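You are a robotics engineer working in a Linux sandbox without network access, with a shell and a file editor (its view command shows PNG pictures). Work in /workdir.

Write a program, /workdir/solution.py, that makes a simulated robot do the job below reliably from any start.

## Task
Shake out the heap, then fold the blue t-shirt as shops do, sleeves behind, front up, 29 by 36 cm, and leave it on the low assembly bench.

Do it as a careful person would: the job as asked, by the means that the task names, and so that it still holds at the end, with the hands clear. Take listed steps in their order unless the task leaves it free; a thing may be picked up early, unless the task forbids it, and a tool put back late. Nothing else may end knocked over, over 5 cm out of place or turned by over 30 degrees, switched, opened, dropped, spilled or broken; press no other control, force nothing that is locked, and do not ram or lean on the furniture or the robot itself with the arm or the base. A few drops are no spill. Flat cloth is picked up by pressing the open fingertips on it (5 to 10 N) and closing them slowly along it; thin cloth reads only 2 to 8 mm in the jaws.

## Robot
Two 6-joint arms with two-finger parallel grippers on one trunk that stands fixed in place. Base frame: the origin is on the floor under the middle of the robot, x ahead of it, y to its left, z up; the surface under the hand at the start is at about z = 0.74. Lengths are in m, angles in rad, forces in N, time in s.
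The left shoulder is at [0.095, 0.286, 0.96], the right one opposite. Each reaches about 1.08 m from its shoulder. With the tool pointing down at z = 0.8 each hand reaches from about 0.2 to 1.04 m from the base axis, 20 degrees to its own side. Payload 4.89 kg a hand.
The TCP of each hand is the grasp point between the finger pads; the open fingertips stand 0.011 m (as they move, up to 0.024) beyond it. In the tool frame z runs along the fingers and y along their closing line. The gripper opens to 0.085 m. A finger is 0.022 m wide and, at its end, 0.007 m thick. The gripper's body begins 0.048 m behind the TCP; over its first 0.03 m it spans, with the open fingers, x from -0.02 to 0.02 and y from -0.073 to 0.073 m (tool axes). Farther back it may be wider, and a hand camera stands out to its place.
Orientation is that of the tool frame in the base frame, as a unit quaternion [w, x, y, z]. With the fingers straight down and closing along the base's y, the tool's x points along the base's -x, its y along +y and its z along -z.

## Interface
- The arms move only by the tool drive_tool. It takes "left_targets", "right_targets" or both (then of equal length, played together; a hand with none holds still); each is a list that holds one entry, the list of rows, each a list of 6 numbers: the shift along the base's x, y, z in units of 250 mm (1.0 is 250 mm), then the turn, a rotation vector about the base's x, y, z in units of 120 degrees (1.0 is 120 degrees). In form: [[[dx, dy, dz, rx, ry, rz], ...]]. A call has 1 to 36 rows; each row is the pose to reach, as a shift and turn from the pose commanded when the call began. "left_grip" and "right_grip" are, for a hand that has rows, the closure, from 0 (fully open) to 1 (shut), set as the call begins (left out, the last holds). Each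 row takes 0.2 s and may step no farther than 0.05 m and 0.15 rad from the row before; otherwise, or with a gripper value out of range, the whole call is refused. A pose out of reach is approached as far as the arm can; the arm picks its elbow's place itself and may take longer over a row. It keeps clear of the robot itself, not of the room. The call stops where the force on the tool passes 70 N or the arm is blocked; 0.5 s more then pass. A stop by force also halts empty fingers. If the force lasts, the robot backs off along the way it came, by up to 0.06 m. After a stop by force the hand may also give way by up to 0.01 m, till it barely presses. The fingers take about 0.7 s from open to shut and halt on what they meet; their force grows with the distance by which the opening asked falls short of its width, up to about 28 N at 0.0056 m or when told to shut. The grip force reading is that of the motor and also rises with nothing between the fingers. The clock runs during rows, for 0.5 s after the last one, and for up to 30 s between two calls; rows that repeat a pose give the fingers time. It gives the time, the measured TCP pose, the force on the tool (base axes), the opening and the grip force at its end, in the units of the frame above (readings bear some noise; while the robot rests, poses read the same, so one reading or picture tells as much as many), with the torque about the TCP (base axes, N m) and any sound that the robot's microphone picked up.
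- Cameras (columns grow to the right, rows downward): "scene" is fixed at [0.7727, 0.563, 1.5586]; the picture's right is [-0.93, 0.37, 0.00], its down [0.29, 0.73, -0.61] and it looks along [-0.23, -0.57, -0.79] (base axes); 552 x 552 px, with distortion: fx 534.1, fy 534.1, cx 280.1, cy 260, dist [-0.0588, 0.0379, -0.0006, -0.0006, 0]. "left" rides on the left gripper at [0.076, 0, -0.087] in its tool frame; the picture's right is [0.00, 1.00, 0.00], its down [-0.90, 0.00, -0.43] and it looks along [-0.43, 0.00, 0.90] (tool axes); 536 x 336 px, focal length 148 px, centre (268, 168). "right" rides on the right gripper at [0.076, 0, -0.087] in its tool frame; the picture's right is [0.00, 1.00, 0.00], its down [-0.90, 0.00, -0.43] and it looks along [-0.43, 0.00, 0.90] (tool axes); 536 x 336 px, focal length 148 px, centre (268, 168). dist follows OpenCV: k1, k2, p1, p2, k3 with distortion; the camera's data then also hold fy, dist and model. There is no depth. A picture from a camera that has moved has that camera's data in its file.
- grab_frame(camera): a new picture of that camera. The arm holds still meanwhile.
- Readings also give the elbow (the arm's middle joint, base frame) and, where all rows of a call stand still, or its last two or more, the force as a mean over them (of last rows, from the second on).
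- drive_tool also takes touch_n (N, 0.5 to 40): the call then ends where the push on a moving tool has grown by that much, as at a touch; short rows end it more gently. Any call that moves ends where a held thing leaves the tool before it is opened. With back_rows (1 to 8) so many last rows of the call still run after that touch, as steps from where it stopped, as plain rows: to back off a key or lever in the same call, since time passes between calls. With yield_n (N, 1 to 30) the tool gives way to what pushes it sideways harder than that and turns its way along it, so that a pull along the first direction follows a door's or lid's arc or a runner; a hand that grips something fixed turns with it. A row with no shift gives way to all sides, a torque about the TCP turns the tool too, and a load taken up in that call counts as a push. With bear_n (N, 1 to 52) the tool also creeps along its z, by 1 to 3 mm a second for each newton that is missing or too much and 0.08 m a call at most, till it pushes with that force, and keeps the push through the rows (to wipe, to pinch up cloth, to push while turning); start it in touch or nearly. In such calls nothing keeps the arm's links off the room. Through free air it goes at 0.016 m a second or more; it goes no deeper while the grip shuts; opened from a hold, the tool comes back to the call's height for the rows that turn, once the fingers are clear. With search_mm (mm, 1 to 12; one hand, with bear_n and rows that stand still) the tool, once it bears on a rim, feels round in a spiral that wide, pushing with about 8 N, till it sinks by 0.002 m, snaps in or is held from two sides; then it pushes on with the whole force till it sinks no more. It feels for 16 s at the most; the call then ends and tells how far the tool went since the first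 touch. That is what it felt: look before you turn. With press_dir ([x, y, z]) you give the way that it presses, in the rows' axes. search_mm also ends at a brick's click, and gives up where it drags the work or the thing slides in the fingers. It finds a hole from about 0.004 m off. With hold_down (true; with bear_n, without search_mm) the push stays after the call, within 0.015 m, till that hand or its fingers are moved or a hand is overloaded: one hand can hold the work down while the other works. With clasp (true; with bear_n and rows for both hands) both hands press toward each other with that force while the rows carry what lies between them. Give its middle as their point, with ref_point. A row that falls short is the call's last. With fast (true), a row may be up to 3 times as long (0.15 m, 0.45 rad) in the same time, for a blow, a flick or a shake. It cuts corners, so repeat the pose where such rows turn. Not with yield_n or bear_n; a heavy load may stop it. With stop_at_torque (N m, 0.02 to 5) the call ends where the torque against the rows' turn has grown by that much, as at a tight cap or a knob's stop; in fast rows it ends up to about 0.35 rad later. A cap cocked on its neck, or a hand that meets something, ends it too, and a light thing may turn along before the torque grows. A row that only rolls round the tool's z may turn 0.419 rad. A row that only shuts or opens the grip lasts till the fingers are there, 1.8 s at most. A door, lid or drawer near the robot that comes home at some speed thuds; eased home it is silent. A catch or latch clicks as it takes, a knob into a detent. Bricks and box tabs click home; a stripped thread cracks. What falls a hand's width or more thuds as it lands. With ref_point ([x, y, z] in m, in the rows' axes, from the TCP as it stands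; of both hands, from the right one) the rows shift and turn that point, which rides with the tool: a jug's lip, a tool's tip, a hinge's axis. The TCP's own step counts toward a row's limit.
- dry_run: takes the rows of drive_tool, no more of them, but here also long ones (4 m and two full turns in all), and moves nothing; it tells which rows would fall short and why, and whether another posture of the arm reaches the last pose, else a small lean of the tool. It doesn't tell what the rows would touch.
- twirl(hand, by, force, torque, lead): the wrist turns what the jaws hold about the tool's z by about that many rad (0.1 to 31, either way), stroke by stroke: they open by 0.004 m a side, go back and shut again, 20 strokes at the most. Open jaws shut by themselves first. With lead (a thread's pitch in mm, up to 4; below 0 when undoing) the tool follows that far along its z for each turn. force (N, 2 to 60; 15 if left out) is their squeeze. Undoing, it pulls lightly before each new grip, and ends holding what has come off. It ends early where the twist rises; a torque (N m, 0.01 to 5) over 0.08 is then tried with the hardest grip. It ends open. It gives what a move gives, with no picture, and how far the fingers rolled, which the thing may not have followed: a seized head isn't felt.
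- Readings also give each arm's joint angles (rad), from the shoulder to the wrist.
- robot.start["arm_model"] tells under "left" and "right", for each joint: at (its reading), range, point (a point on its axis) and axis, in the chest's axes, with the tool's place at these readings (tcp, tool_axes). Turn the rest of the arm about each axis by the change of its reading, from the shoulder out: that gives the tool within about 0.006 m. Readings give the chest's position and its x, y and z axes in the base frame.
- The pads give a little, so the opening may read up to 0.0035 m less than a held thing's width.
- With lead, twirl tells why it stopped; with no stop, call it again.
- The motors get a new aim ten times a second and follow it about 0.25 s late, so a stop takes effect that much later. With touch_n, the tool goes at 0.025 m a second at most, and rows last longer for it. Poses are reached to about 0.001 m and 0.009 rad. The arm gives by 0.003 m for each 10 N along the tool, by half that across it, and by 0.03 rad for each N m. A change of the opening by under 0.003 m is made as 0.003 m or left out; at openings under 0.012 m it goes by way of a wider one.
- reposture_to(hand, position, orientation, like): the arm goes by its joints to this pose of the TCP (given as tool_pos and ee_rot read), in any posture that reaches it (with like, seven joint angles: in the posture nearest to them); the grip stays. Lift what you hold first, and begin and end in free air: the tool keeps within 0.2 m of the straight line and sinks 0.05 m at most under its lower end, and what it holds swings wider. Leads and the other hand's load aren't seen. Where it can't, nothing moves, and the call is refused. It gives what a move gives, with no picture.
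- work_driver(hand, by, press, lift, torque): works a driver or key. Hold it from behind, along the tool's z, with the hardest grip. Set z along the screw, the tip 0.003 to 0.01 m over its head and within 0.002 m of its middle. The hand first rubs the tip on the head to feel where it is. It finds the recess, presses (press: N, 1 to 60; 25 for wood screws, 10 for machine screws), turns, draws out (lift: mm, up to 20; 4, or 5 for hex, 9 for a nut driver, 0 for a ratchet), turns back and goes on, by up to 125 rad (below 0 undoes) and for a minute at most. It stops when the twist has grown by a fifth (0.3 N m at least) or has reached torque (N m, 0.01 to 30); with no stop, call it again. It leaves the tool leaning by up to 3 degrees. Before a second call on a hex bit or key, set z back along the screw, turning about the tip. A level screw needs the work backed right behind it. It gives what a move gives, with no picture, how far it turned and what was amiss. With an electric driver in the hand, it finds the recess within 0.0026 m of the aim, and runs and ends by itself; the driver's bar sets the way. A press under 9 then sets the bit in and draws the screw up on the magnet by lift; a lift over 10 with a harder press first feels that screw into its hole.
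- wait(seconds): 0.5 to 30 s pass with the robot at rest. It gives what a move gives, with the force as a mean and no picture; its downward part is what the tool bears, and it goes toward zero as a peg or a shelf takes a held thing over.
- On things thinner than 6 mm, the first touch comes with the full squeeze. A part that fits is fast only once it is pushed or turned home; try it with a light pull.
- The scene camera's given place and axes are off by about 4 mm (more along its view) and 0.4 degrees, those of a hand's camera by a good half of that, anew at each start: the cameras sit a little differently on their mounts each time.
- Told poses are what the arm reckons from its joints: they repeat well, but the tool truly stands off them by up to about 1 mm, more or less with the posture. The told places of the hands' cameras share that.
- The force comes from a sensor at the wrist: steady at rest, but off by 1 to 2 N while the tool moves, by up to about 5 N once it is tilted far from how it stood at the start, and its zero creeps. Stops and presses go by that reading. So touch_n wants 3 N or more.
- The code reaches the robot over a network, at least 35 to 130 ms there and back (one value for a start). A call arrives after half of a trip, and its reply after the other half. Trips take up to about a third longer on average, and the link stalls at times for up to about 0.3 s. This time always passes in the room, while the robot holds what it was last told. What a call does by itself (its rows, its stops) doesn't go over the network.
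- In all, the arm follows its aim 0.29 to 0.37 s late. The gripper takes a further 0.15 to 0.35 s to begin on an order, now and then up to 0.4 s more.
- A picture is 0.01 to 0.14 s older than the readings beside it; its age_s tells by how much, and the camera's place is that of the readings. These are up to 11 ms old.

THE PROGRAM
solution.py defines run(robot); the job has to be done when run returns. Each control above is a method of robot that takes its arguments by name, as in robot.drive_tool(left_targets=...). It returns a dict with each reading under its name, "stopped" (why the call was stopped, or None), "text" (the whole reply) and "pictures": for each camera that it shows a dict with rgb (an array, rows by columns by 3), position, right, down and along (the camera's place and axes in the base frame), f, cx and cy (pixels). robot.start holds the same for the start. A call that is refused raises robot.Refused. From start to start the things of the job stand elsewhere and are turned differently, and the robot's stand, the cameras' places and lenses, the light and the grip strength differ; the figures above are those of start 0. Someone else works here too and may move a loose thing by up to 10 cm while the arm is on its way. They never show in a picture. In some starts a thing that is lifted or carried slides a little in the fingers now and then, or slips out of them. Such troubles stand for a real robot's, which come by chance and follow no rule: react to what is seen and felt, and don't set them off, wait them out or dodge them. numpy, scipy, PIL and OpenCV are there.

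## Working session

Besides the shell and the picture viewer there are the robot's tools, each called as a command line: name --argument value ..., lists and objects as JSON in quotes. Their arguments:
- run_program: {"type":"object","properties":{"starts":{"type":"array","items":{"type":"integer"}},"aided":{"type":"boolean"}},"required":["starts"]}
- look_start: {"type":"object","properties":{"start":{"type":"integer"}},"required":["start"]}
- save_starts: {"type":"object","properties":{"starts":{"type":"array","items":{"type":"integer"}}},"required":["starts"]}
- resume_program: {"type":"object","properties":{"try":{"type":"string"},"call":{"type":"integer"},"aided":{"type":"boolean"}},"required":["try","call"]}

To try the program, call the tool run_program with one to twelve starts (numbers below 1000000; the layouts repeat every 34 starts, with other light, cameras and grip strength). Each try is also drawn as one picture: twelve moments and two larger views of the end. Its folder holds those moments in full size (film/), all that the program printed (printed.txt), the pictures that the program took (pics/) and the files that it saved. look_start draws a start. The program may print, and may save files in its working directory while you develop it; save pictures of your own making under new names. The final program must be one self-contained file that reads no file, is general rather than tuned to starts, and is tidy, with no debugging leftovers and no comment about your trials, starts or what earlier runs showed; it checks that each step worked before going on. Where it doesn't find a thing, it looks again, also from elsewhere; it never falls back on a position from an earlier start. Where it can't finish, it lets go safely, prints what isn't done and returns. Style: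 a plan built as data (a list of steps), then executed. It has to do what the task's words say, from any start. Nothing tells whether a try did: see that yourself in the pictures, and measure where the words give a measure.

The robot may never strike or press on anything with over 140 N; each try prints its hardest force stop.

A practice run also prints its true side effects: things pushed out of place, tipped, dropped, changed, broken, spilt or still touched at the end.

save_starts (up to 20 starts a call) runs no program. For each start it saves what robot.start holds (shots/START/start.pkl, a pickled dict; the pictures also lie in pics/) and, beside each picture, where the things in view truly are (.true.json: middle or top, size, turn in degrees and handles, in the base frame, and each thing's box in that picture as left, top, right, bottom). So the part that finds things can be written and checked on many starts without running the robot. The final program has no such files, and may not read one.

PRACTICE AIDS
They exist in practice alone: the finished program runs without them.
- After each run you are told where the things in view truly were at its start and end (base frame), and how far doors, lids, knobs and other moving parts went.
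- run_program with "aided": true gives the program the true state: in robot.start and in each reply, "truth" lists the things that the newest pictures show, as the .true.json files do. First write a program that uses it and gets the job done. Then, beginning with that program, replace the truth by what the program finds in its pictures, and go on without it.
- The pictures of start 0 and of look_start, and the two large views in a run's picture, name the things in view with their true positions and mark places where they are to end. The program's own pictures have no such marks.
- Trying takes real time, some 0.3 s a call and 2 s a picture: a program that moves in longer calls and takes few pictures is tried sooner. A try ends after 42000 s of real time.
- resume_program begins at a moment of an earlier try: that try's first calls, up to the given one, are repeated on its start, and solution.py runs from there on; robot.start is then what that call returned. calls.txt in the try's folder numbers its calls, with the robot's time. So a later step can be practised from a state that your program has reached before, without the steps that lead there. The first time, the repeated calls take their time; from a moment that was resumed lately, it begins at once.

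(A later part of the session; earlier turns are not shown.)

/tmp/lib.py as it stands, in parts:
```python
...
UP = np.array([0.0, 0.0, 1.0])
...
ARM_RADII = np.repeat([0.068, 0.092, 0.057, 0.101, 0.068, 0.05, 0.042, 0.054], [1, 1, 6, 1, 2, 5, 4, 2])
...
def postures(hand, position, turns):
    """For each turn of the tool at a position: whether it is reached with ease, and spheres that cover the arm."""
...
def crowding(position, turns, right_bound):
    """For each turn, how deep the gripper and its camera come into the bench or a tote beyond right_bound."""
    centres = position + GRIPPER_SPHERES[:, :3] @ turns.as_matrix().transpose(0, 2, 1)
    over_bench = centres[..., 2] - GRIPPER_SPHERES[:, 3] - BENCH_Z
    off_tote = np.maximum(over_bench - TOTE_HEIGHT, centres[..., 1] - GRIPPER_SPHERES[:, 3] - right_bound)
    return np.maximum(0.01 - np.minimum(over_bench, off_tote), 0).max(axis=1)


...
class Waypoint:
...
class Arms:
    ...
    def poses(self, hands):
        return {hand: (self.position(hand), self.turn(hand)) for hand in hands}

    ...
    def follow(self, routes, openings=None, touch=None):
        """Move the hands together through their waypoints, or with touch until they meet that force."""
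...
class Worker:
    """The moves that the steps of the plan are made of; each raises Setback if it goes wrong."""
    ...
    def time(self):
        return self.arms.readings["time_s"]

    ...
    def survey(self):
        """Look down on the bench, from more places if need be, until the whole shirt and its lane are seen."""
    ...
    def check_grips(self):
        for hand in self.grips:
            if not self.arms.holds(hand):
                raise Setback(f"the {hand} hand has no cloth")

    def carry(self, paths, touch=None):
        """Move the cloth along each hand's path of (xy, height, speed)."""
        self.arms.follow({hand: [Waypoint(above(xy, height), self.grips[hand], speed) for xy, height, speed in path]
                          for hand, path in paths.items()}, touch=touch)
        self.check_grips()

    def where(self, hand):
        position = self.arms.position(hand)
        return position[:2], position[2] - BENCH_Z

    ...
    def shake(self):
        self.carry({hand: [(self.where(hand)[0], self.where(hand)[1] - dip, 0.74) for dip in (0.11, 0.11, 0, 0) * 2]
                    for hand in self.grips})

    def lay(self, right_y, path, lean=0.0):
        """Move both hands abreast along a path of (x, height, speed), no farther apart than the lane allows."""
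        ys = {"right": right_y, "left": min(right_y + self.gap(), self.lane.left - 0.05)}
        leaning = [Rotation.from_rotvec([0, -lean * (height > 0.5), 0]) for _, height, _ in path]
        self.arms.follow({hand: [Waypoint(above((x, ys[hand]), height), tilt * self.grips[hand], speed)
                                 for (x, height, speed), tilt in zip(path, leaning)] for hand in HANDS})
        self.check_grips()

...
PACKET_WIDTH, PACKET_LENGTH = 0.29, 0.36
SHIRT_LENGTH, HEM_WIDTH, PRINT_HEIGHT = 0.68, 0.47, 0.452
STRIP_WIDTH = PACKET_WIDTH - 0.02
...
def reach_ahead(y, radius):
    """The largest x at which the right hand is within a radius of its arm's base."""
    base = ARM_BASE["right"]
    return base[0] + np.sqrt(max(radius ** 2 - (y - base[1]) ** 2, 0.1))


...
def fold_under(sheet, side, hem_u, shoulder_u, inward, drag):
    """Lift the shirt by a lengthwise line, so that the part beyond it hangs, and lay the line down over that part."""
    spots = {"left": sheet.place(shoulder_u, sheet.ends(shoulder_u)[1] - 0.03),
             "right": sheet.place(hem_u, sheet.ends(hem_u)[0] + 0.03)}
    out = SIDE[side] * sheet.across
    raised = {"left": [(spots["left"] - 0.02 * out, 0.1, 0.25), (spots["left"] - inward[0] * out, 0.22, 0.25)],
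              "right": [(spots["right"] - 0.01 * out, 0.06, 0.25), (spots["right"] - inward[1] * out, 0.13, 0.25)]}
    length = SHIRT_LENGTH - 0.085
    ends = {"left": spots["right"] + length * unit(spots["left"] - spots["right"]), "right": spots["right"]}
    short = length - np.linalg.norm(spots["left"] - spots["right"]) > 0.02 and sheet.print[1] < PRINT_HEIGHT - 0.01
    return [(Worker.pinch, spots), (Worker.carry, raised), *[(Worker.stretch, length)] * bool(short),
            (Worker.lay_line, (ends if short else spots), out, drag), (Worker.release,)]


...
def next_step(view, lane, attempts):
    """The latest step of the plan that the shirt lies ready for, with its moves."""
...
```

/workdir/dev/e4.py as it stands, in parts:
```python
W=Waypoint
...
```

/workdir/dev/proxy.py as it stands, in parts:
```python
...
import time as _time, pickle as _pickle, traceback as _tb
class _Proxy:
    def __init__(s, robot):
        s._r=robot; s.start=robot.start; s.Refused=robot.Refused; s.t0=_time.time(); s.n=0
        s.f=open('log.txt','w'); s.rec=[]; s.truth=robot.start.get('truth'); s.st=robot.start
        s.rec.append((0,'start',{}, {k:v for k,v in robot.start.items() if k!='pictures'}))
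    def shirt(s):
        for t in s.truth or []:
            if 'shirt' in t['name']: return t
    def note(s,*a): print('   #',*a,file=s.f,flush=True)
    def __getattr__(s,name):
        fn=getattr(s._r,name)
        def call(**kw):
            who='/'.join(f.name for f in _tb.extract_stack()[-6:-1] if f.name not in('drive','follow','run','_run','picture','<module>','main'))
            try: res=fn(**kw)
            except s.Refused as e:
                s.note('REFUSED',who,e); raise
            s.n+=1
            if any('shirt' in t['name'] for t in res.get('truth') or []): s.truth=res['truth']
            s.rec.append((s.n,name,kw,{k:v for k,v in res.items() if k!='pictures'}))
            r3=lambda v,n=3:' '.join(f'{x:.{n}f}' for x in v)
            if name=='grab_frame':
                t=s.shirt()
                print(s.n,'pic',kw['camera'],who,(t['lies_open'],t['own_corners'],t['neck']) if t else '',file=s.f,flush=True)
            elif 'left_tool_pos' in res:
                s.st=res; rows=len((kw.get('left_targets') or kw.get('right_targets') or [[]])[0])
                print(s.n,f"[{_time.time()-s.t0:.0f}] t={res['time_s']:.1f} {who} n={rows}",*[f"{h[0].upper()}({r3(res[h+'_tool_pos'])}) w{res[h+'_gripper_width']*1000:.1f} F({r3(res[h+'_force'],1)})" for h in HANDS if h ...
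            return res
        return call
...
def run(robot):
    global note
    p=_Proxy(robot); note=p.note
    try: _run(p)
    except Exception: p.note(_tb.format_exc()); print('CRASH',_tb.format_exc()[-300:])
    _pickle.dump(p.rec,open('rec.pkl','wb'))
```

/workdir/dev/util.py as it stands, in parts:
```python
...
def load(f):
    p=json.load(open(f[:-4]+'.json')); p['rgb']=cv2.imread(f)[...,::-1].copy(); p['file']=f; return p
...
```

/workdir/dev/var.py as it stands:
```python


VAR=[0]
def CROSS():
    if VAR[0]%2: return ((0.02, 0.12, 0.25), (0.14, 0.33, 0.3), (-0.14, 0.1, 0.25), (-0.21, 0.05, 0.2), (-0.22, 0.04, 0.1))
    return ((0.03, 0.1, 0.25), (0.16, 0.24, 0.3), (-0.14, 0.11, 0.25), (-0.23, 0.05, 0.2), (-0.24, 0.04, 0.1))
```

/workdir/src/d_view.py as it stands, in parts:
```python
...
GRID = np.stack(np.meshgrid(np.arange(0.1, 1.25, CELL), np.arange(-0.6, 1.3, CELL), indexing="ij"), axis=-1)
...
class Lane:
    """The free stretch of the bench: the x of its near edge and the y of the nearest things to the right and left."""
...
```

View /workdir/v/a.png

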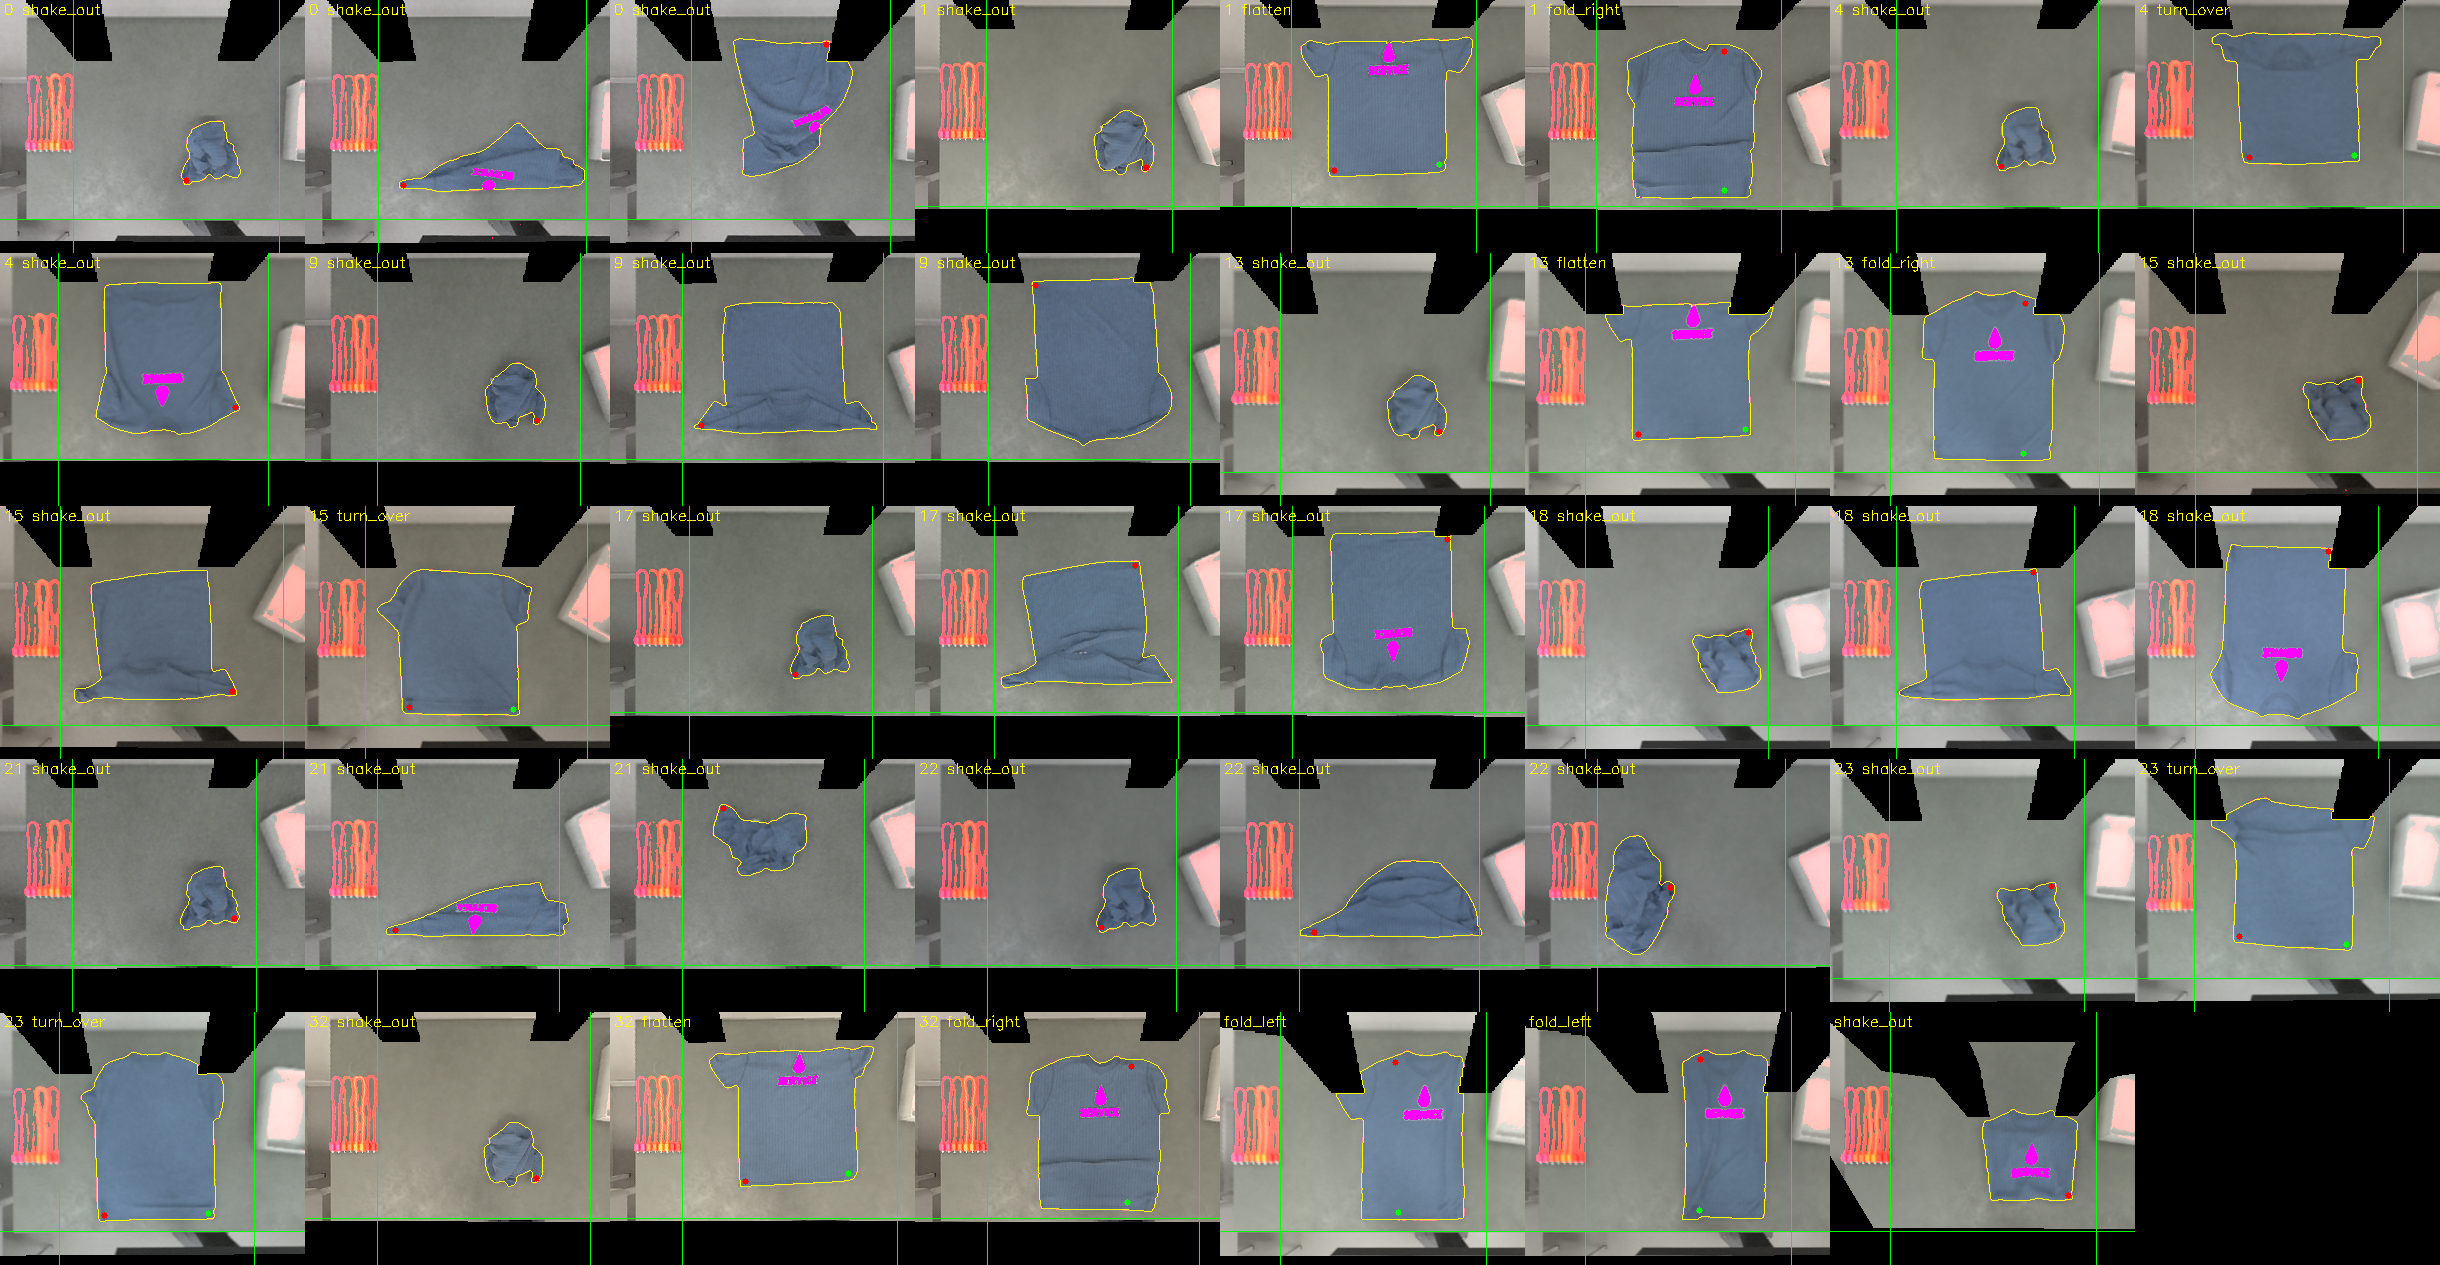

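```bash
cd /workdir; sed -i 's/(self.brightness > 0.3) \& (self.brightness - ndimage.minimum_filter(self.brightness, 5) > 0.3)/(self.brightness > 0.25) \& (self.brightness - ndimage.minimum_filter(self.brightness, 9) > 0.3)/' src/d_view.py
python3 - <<'E'
s=open('/workdir/src/d_view.py').read()
s=s.replace("""        white = others & (self.brightness > 0.25) & (self.brightness - ndimage.minimum_filter(self.brightness, 9) > 0.3)
""","""        darkest = ndimage.minimum_filter(np.where(others, self.brightness, np.inf), 9)
        white = others & (self.brightness > np.maximum(darkest + 0.3, 0.2))
""")
open('/workdir/src/d_view.py','w').write(s)
s=open('/workdir/src/f_plan.py').read()
s=s.replace("= 0.68, 0.47, 0.452","= 0.675, 0.47, 0.437").replace("length = SHIRT_LENGTH - 0.085","length = SHIRT_LENGTH - 0.08")
open('/workdir/src/f_plan.py','w').write(s)
E
cat src/*.py dev/var.py > /tmp/lib.py; python3 dev/p3.py | cut -d']' -f1 | cut -d'[' -f2 | paste -sd'|'
cat > dev/mock1.py <<'E'
import sys,pickle,json,numpy as np,os,time,cv2
sys.path[:0]=['/tmp','/workdir/dev']; import lib as S
from scipy.spatial.transform import Rotation as Ro
from scipy import ndimage
from p1 import lay
class M:
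    class Refused(Exception): pass
    def __init__(s,n):
        s.start=pickle.load(open(f'/workdir/shots/{n}/start.pkl','rb')); s.st=dict(s.start); s.bad=[]; s.tag=''; s.ya=lay(n)[1]
    def grab_frame(s,camera): return s.st
    def drive_tool(s,**k):
        st=s.st=dict(s.st); PP={}
        for h in S.HANDS:
            if h+'_targets' not in k: continue
            rows=np.array(k[h+'_targets'][0]); assert 1<=len(rows)<=36; p0=np.array(st[h+'_tool_pos']); r0=Ro.from_quat(np.roll(st[h+'_ee_rot'],-1)); p,r=p0,r0; m=3 if k.get('fast') else 1
            for row in rows:
                p1=p0+row[:3]*.25; r1=Ro.from_rotvec(row[3:]*S.ROW_TURN)*r0
                assert np.linalg.norm(p1-p)<=.05*m and (r1*r.inv()).magnitude()<=.15*m
                PP.setdefault(h,[]).append((p1,r1)); p,r=p1,r1
            st[h+'_tool_pos']=p.tolist(); st[h+'_ee_rot']=np.roll(r.as_quat(),1).tolist()
            if h+'_grip' in k: assert 0<=k[h+'_grip']<=1; st[h+'_gripper_width']=max(.004,.085*(1-k[h+'_grip']))
        worst=None
        for i in range(len(rows)):
            q={h:PP[h][i] if h in PP else (np.array(st[h+'_tool_pos']),Ro.from_quat(np.roll(st[h+'_ee_rot'],-1))) for h in S.HANDS}
            o={h:S.postures(h,*q[h]) for h in S.HANDS}
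            c=(np.linalg.norm(o['left'][1][0][:,None]-o['right'][1][0],axis=-1)-S.ARM_RADII[:,None]-S.ARM_RADII).min()
            cr=max(S.crowding(q[h][0],Ro.concatenate([q[h][1]]),s.ya)[0] for h in q)
            if (c<0.03 or cr>0.012 or not all(v[0][0] for v in o.values())) and (worst is None or c<worst[0]): worst=(c,f'{s.tag} row{i}/{len(rows)} c={c:.3f} cr={cr:.3f} '+' '.join(f"{h[0]}{(q[h][0]-[0,0,.74]).round(2)}{'' if o[h][0][0] else 'X'}" for h in q))
        if worst: s.bad.append(worst[1])
        if os.environ.get('V'): print(round(st['time_s'],1),s.tag,{h:' '.join('%.1f'%np.arccos(-r.as_matrix()[2,2].clip(-1,1)) for p,r in v) for h,v in PP.items()})
        st['time_s']+=len(rows)*.2+.7
        return st
RV=S.View
def fake(poly,L,pr=None):
    v=RV.__new__(RV); m=np.zeros(S.GRID.shape[:2],np.uint8)
    cv2.fillPoly(m,[np.round((np.array(poly)-S.GRID[0,0])/S.CELL)[:,::-1].astype(np.int32)],1)
    v.cloth=m>0; v.seen=np.ones_like(v.cloth); v.cells=S.GRID[v.cloth]; v.area=len(v.cells)*S.CELL**2; v.outline=S.GRID[v.cloth&~ndimage.binary_erosion(v.cloth)]; v.tree=S.cKDTree(v.cells)
    v.shows_print=pr is not None; v.print=np.array([pr]); v.lane=lambda e:L; v.near_edge=lambda:L.near
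    return v
from collections import Counter
def go(n):
    m=M(n); L=S.Lane(*lay(n)); W=S.Worker(m); x0,ya,yb=lay(n); cur=[None]; S.View=lambda p:cur[0]
    P=lambda pts:[(x0+a,ya+b) for a,b in pts]; hy=yb-.45-.09-ya; xe=min(.62,S.reach_ahead(ya+.08,1.02)-x0); wl=min(.83,yb-ya-.05)
    def shirt(x,y,r,l,top=.675): return P([(x,y-min(r,.235)),(x+.4,y-min(r,.25)),(x+.4,y-r),(x+top-.03-.0*r,y-min(r,.15)),(x+top,y-.075),(x+top,y+.075),(x+top-.03,y+min(l,.15)),(x+.4,y+l),(x+.4,y+min(l,.25)),(x,y+min(l,.235))])
    T=P([(.08,.16),(xe-.15,.16),(xe,.07),(xe,.72),(xe-.15,.63),(.08,.63)])
    states=[('heap',P([(.14,hy+.12),(.2,hy-.08),(.38,hy-.05),(.36,hy+.07)]),None),
      ('triB-left',P([(xe,.07),(.12,.33),(xe-.15,wl-.12),(xe,wl)]),None),('triB-right',P([(xe,.07),(xe-.15,.2),(.12,wl-.26),(xe,wl)]),None),
      ('Tback',T,None),('Tfront',T,(x0+.5,ya+.39)),('flat',shirt(.02,.33,.27,.27),(x0+.457,ya+.33)),('half',shirt(.02,.21,.135,.33),(x0+.457,ya+.21)),('strip',shirt(.02,.22,.135,.135),(x0+.457,ya+.22))]
    out=[]
    for name,poly,pr in states:
        cur[0]=fake(poly,L,pr); m.tag=name+':survey'; t0=W.time(); v=W.survey(); st,moves=S.next_step(v,L,Counter())
        try:
          for mv,*a in moves:
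            m.tag=name+':'+mv.__name__
            if mv.__name__=='pinch_trail_end': e=a[0]+[0,.03]; cur[0]=fake([e,e+[.1,.15],e+[-.1,.15]],L)
            if mv.__name__=='pinch_again': l,r=a[0]['left'],a[0]['right']; cur[0]=fake([l+[.02,-.02],r+[-.02,-.02],r+[.05,.4],l+[0,.4]],L)
            mv(W,*a)
        except S.Setback as e: m.bad.append(f'{m.tag} SETBACK {e}'); W.grips={}
        out.append(f'{st.build.__name__[:10]} {W.time()-t0:.0f}')
    print(n,np.round(lay(n),2),*(out if len(sys.argv)<4 else []))
    for b in m.bad: print('    ',b)
if __name__=='__main__':
  for n in map(int,sys.argv[1:]):
    t=time.time(); go(n)
  print('cpu',time.time()-t)
E
python3 dev/mock1.py 13 29
```

```text
 0.028 -0.034| 0.028 -0.034| 0.028 -0.034| 0.026 -0.023| 0.029 -0.023| 0.029 -0.023| 0.039 -0.029| 0.039 -0.025| 0.039 -0.029| 0.027 -0.033| 0.027 -0.033| 0.023 -0.006| 0.029 -0.032| 0.029 -0.035| 0.033 -0.032| 0.023 -0.029| 0.027 -0.029| 0.027 -0.032| 0.026 -0.028| 0.03  -0.028| 0.026 -0.027| 0.028 -0.027| 0.035 -0.031| 0.031 -0.027| 0.026 -0.03 | 0.03  -0.005| 0.03  -0.026| 0.016 -0.026| 0.023 -0.03 | 0.023 -0.03 | 0.032 -0.029| 0.032 -0.004|0.028 0.   | 0.04  -0.002| 0.04  -0.002| 0.04  -0.002|0.9069885 , 0.31629374| 0.402 0.398 0.394 0.398 0.398 0.398 0.458 0.474 0.486 0.498 0.51  0.378| 0.39  0.394|0.91900311, 0.31551602| 0.326 0.326 0.326 0.326 0.326 0.326 0.326 0.326 0.326 0.326 0.334 0.318| 0.326 0.33  0.338|0.37511  , 0.0621622
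13 [ 0.24 -0.05  0.78] shake_out 33 spread_sle 19 spread_sle 19 turn_over 34 flatten 16 fold_right 13 fold_left 13 fold_acros 13
29 [0.34 0.11 0.93] shake_out 33 spread_sle 20 spread_sle 20 turn_over 34 flatten 18 fold_right 13 fold_left 13 fold_acros 13
cpu 3.4038259983062744
```

```bash
cd /workdir; python3 - <<'E'
s=open('/workdir/src/d_view.py').read()
s=s.replace("""        darkest = ndimage.minimum_filter(np.where(others, self.brightness, np.inf), 9)
        white = others & (self.brightness > np.maximum(darkest + 0.3, 0.2))
""","""        darkest = ndimage.minimum_filter(np.where(others, self.brightness, np.inf), 13)
        brightest = ndimage.maximum_filter(np.where(others, self.brightness, -np.inf), 13)
        white = (others & (self.brightness > np.maximum(np.maximum(darkest + 0.3, brightest - 0.12), 0.3))
                 & ~ndimage.binary_dilation(coloured, iterations=8))
""")
open('/workdir/src/d_view.py','w').write(s)
E
cat src/*.py dev/var.py > /tmp/lib.py; python3 dev/p3.py | head -36 | cut -d']' -f1 | cut -d'[' -f2 | paste -sd'|'; python3 dev/mock1.py $(seq 0 33) | cut -c1-150 | paste -sd' ' | sed 's/      /\n/g'
```

```text
 0.017 -0.006| 0.003 -0.006| 0.013 -0.006|0.004 0.002|0.015 0.002|0.008 0.002|0.025 0.004|0.025 0.004|0.018 0.004|-0.002 -0.002|-0.009 -0.002|-0.002 -0.006| 0.015 -0.004| 0.008 -0.004| 0.018 -0.004| 0.006 -0.004| 0.006 -0.004| 0.002 -0.004|-0.01  -0.002| 0.001 -0.002|-0.002 -0.002| 0.01  -0.004| 0.006 -0.004| 0.01  -0.004| 0.012 -0.002| 0.016 -0.002| 0.005 -0.002|-0.013 -0.002|-0.017 -0.002|-0.009 -0.002|0.014 0.   |0.014 0.   |0.014 0.   | 0.012 -0.002| 0.012 -0.002| 0.008 -0.002
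0 [ 0.24 -0.11  0.73] 1 [ 0.29 -0.03  0.73] 2 [0.24 0.01 0.83] 3 [ 0.24 -0.04  0.83] 4 [ 0.29 -0.06  0.78] 5 [0.24 0.   0.83] 6 [ 0.24 -0.    0.83] 7 [0.24 0.   0.83] 8 [0.24 0.02 0.83] 9 [ 0.29 -0.08  0.73] 10 [0.24 0.12 0.93] 11 [0.29 0.   0.78] 12 [0.24 0.05 0.83] 13 [ 0.24 -0.05  0.78] 14 [0.24 0.03 0.83] 15 [0.24 0.01 0.78] 16 [0.24 0.04 0.83] 17 [ 0.29 -0.05  0.73] 18 [0.24 0.03 0.78] 19 [0.24 0.05 0.83] 20 [0.34 0.04 0.83] 21 [ 0.29 -0.02  0.73] 22 [ 0.29 -0.02  0.73] 23 [ 0.24 -0.    0.78] 24 [0.24 0.07 0.83] 25 [0.24 0.06 0.83] 26 [0.29 0.07 0.83] 27 [0.24 0.08 0.88] 28 [0.24 0.07 0.83] 29 [0.34 0.11 0.93] 30 [0.24 0.15 0.88]
Tback:release row2/6 c=0.071 cr=0.017 l[0.27 0.69 0.13] r[0.27 0.26 0.09] 31 [ 0.24 -0.07  0.83] 32 [ 0.29 -0.14  0.73] 33 [0.24 0.04 0.83] cpu 2.86179780960083
```

```bash
cd /workdir; V=1 python3 dev/mock1.py 29 | grep -A0 "Tfront\|heap:" | cut -c1-260; python3 - <<'E'
s=open('/workdir/dev/proxy.py').read()
s=s.replace("            try: res=fn(**kw)","            if _time.time()-s.t0>_CAP: raise KeyError('real time cap')\n            try: res=fn(**kw)")
s=s.replace("class _Proxy:","_CAP=6300\nclass _Proxy:").replace("not in('drive','follow','run','_run','picture','<module>','main')","not in('drive','follow','run','_run','picture','<module>','main','work','stay','look_from')")
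s=s.replace("    p=_Proxy(robot); note=p.note\n","    p=_Proxy(robot); note=p.note\n    VAR[0]=int(robot.start['pictures']['scene']['f']*10); note('VAR',VAR[0]%12)\n")
s=s.replace("*(['STOP',res['stopped']] if res['stopped'] else [])","*(['STOP',res['stopped'][:70]] if res['stopped'] else []),*(['SHORT'] if 'short' in res['text'] else [])")
open('/workdir/dev/proxy.py','w').write(s)
E
cat src/*.py dev/var.py dev/proxy.py > solution.py; python3 -c "import solution"; python3 -m pyflakes solution.py 2>&1 | head
```

```text
0.0 heap:survey {'left': '0.0 0.0 0.1', 'right': '0.0 0.0 0.0'}
1.3 heap:pinch {'left': '0.0 0.0 0.0 0.0 0.0 0.0 0.0'}
3.4 heap:pinch {'left': '0.0 0.0 0.0'}
4.7 heap:pinch {'left': '0.0'}
5.6 heap:lift {'left': '0.0 0.0 0.0 0.1 0.2 0.3 0.4 0.5 0.6 0.8 0.9'}
8.5 heap:shake {'left': '0.7 0.5 0.5 0.7 0.9 0.9 0.7 0.5 0.5 0.7 0.9 0.9'}
11.6 heap:carry {'left': '0.7 0.5 0.4 0.3 0.2 0.2 0.1 0.0 0.0 0.0 0.0'}
14.5 heap:pinch_trail_end {'right': '0.0 0.0 0.1 0.1 0.1'}
16.2 heap:pinch_trail_end {'right': '0.3 0.5 0.5 0.5 0.5'}
17.9 heap:pinch_trail_end {'right': '0.5 0.5 0.5'}
19.2 heap:pinch_trail_end {'right': '0.5'}
20.1 heap:spread {'left': '0.0 0.0 0.0 0.0 0.0 0.0 0.0 0.0', 'right': '0.5 0.5 0.5 0.4 0.4 0.4 0.3 0.3'}
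22.4 heap:spread {'left': '0.0 0.0 0.0 0.0 0.0', 'right': '0.3 0.2 0.2 0.2 0.1'}
24.1 heap:spread {'left': '0.0', 'right': '0.2'}
25.0 heap:shake {'left': '0.0 0.0 0.0 0.0 0.0 0.0 0.0 0.0', 'right': '0.0 0.0 0.2 0.2 0.0 0.0 0.2 0.2'}
27.3 heap:lay {'left': '0.0 0.0 0.0 0.0 0.0 0.0 0.1 0.1 0.1 0.1 0.1 0.2 0.1', 'right': '0.2 0.2 0.1 0.0 0.1 0.1 0.2 0.3 0.3 0.4 0.5 0.5 0.5'}
30.6 heap:release {'left': '0.1', 'right': '0.5'}
31.5 heap:release {'left': '0.2 0.2 0.2', 'right': '0.5 0.6 0.6'}
--
106.6 Tfront:survey {'left': '0.0 0.0 0.1 0.1 0.1', 'right': '0.0 0.0 0.0 0.0 0.0'}
108.3 Tfront:pinch {'left': '0.1 0.1 0.0 0.0 0.0 0.0 0.0 0.0 0.0', 'right': '0.0 0.0 0.0 0.0 0.0 0.0 0.0 0.0 0.0'}
110.8 Tfront:pinch {'left': '0.0 0.0 0.0', 'right': '0.0 0.0 0.0'}
112.1 Tfront:pinch {'left': '0.0', 'right': '0.0'}
113.0 Tfront:spread {'left': '0.0 0.0 0.0 0.1 0.1 0.2 0.2 0.3 0.3 0.4', 'right': '0.0 0.0 0.0 0.1 0.3 0.4 0.6 0.7 0.9 1.0'}
115.7 Tfront:spread {'left': '0.4 0.4 0.4', 'right': '1.0 1.0 1.0'}
117.0 Tfront:spread {'left': '0.4', 'right': '1.0'}
117.9 Tfront:lay {'left': '0.5 0.6 0.6 0.6 0.6 0.6 0.6 0.6 0.6 0.3 0.0 0.0 0.0 0.0 0.0 0.0 0.0 0.0 0.0 0.0', 'right': '1.0 1.1 0.9 0.7 0.9 1.1 1.3 1.2 0.9 0.7 0.5 0.4 0.3 0.2 0.2 0.1 0.0 0.0 0.0 0.0'}
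122.6 Tfront:release {'left': '0.0', 'right': '0.0'}
123.5 Tfront:release {'left': '0.0 0.0 0.0', 'right': '0.0 0.0 0.0'}
python3.13: No module named pyflakes
```

```bash
cd /workdir; python3 - <<'E'
s=open('src/e_work.py').read()
s=s.replace('''        self.carry({hand: [(self.where(hand)[0], self.where(hand)[1] - dip, 0.74) for dip in (0.11, 0.11, 0, 0) * 2]
                    for hand in self.grips})
''','''        self.arms.follow({hand: [Waypoint(position - dip * UP, turn, 0.74) for dip in (0.11, 0.11, 0, 0) * 2]
                          for hand, (position, turn) in self.arms.poses(self.grips).items()})
        self.check_grips()
''')
open('src/e_work.py','w').write(s)
E
cat > build.sh <<'E'
cd /workdir; cat src/*.py dev/var.py > /tmp/lib.py; cat src/*.py dev/var.py dev/proxy.py > solution.py; python3 -c "import solution"
E
sh build.sh; python3 dev/mock1.py 29 20
```

```text
29 [0.34 0.11 0.93] shake_out 32 spread_sle 20 spread_sle 20 turn_over 34 flatten 18 fold_right 13 fold_left 13 fold_acros 13
20 [0.34 0.04 0.83] shake_out 32 spread_sle 19 spread_sle 19 turn_over 34 flatten 18 fold_right 13 fold_left 13 fold_acros 13
cpu 2.809739828109741
```

run_program --starts '[29,20,10,30]' --aided true

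```text
start 29: the program ran to its end; ended at 201 s after 93 calls; force stops 0; side effects: work tee is still touched; picture: runs/010_start29/film.png
truly, at the start (base frame, m): low assembly bench top [0.735, 0.48, 0.74], turned -90.0 degrees; blue work t-shirt middle [0.594, 0.372, 0.785], its own corners (two of the hem, then the upper outer ends) [[0.694, 0.327, 0.742], [0.659, 0.347, 0.742], [0.691, 0.475, 0.755], [0.68, 0.417, 0.742]], the middle of its top edge [0.527, 0.391, 0.807], 12% lying open; white laundry tote middle [0.709, -0.023, 0.777], turned -166.0 degrees
truly, at the end (base frame, m): low assembly bench top [0.735, 0.48, 0.74], turned -90.0 degrees; blue work t-shirt middle [0.548, 0.869, 0.878], its own corners (two of the hem, then the upper outer ends) [[0.512, 0.599, 0.742], [0.553, 0.779, 0.741], [0.592, 0.884, 1.042], [0.6, 0.947, 0.742]], the middle of its top edge [0.595, 0.871, 1.028], 14% lying open
2 s: shake out the heap
  broken off: the place to pinch is out of reach
32 s: shake out the heap
  broken off: the end of the trail is not in view
63 s: shake out the heap
  broken off: the end of the trail is not in view
91 s: shake out the heap
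  broken off: the place to pinch is out of reach
121 s: shake out the heap
  broken off: the place to pinch is out of reach
151 s: shake out the heap
  broken off: the end of the trail is not in view
180 s: shake out the heap
CRASH rn self.robot.grab_frame(camera=camera)["pictures"][camera]
           ~~~~~~~~~~~~~~~~~~~~~^^^^^^^^^^^^^^^
  File "solution.py", line 859, in call
    if _time.time()-s.t0>_CAP: raise KeyError('real time cap')
                               ^^^^^^^^^^^^^^^^^^^^^^^^^^^^^^^
KeyError: 'real time cap'

start 20: the program ran to its end; ended at 227 s after 101 calls; force stops 0; side effects: work tee is still touched; picture: runs/010_start20/film.png
truly, at the start (base frame, m): low assembly bench top [0.735, 0.38, 0.74], turned -90.0 degrees; blue work t-shirt middle [0.592, 0.297, 0.785], its own corners (two of the hem, then the upper outer ends) [[0.463, 0.297, 0.746], [0.601, 0.321, 0.742], [0.49, 0.175, 0.741], [0.514, 0.361, 0.741]], the middle of its top edge [0.722, 0.269, 0.745], 13% lying open; white laundry tote middle [0.697, -0.109, 0.777], turned 158.0 degrees
truly, at the end (base frame, m): low assembly bench top [0.735, 0.38, 0.74], turned -90.0 degrees; blue work t-shirt middle [0.718, 0.437, 0.753], its own corners (two of the hem, then the upper outer ends) [[0.623, 0.538, 0.745], [0.848, 0.821, 0.754], [0.427, 0.516, 0.75], [0.922, 0.107, 0.743]], the middle of its top edge [0.572, 0.25, 0.742], 59% lying open; red plug middle [0.624, 0.838, 0.747], turned -90.0 degrees; red plug middle [0.624, 0.862, 0.747], turned -90.0 degrees; yellow plug middle [0.624, 0.885, 0.747], turned -90.0 degrees
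2 s: shake out the heap
  broken off: the place to pinch is out of reach
27 s: shake out the heap
  broken off: the place to pinch is out of reach
55 s: shake out the heap
106 s: spread the sleeves
  broken off: the place to pinch is out of reach
108 s: spread the sleeves
  broken off: the place to pinch is out of reach
110 s: shake out the heap
  broken off: the end of the trail is not in view
136 s: shake out the heap
192 s: spread the sleeves
  broken off: the right hand has no cloth
212 s: spread the sleeves
  broken off: the right hand has no cloth
CRASH e
    self.readings = self.robot.drive_tool(**options)
                    ~~~~~~~~~~~~~~~~~~~~~^^^^^^^^^^^
  File "solution.py", line 859, in call
    if _time.time()-s.t0>_CAP: raise KeyError('real time cap')
                               ^^^^^^^^^^^^^^^^^^^^^^^^^^^^^^^
KeyError: 'real time cap'

start 10: the program ran to its end; ended at 202 s after 96 calls; force stops 0; side effects: work tee is still touched; picture: runs/010_start10/film.png
truly, at the start (base frame, m): low assembly bench top [0.635, 0.48, 0.74], turned -90.0 degrees; blue work t-shirt middle [0.496, 0.388, 0.785], its own corners (two of the hem, then the upper outer ends) [[0.396, 0.433, 0.742], [0.431, 0.413, 0.742], [0.399, 0.285, 0.755], [0.41, 0.343, 0.742]], the middle of its top edge [0.563, 0.369, 0.807], 13% lying open; white laundry tote middle [0.674, -0.027, 0.777], turned 161.0 degrees
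truly, at the end (base frame, m): low assembly bench top [0.635, 0.48, 0.74], turned -90.0 degrees; blue work t-shirt middle [0.554, 0.749, 0.76], its own corners (two of the hem, then the upper outer ends) [[0.584, 0.764, 0.766], [0.52, 0.818, 0.808], [0.479, 0.716, 0.763], [0.443, 0.553, 0.741]], the middle of its top edge [0.538, 0.561, 0.757], 26% lying open; red plug middle [0.524, 0.938, 0.747], turned -90.0 degrees; red plug middle [0.524, 0.962, 0.747], turned -90.0 degrees; yellow plug middle [0.524, 0.985, 0.747], turned -90.0 degrees
2 s: shake out the heap
  broken off: the place to pinch is out of reach
30 s: shake out the heap
  broken off: the place to pinch is out of reach
62 s: shake out the heap
  broken off: the place to pinch is out of reach
87 s: shake out the heap
  broken off: the place to pinch is out of reach
117 s: shake out the heap
  broken off: the place to pinch is out of reach
143 s: shake out the heap
  broken off: the place to pinch is out of reach
167 s: shake out the heap
  broken off: the place to pinch is out of reach
193 s: shake out the heap
CRASH e
    self.readings = self.robot.drive_tool(**options)
                    ~~~~~~~~~~~~~~~~~~~~~^^^^^^^^^^^
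  File "solution.py", line 859, in call
    if _time.time()-s.t0>_CAP: raise KeyError('real time cap')
                               ^^^^^^^^^^^^^^^^^^^^^^^^^^^^^^^
KeyError: 'real time cap'

start 30: the program ran to its end; ended at 176 s after 88 calls; force stops 0; side effects: work tee is still touched; picture: runs/010_start30/film.png
truly, at the start (base frame, m): low assembly bench top [0.635, 0.43, 0.74], turned -90.0 degrees; blue work t-shirt middle [0.493, 0.322, 0.785], its own corners (two of the hem, then the upper outer ends) [[0.594, 0.277, 0.742], [0.559, 0.298, 0.742], [0.591, 0.425, 0.755], [0.58, 0.367, 0.742]], the middle of its top edge [0.426, 0.341, 0.807], 12% lying open; white laundry tote middle [0.736, -0.007, 0.777], turned 153.0 degrees; red plug middle [0.524, 0.888, 0.747], turned -90.0 degrees
truly, at the end (base frame, m): low assembly bench top [0.635, 0.43, 0.74], turned -90.0 degrees; blue work t-shirt middle [0.496, 0.847, 0.775], its own corners (two of the hem, then the upper outer ends) [[0.432, 0.789, 0.741], [0.568, 0.81, 0.754], [0.586, 0.782, 0.766], [0.421, 0.884, 0.747]], the middle of its top edge [0.528, 0.816, 0.785], 13% lying open; red lead middle [0.681, 0.901, 0.743]; yellow lead middle [0.681, 0.948, 0.743]; green lead middle [0.681, 0.995, 0.743]; blue plug middle [0.524, 1.053, 0.747], turned -90.0 degrees; blue lead middle [0.68, 1.041, 0.743]; white laundry tote middle [0.736, -0.007, 0.777], turned 153.0 degrees
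2 s: shake out the heap
  broken off: the end of the trail is not in view
32 s: shake out the heap
  broken off: the end of the trail is not in view
60 s: shake out the heap
  broken off: the end of the trail is not in view
90 s: shake out the heap
  broken off: the end of the trail is not in view
124 s: shake out the heap
  broken off: the end of the trail is not in view
152 s: shake out the heap
  broken off: the end of the trail is not in view
CRASH e
    self.readings = self.robot.drive_tool(**options)
                    ~~~~~~~~~~~~~~~~~~~~~^^^^^^^^^^^
  File "solution.py", line 859, in call
    if _time.time()-s.t0>_CAP: raise KeyError('real time cap')
                               ^^^^^^^^^^^^^^^^^^^^^^^^^^^^^^^
KeyError: 'real time cap'
```

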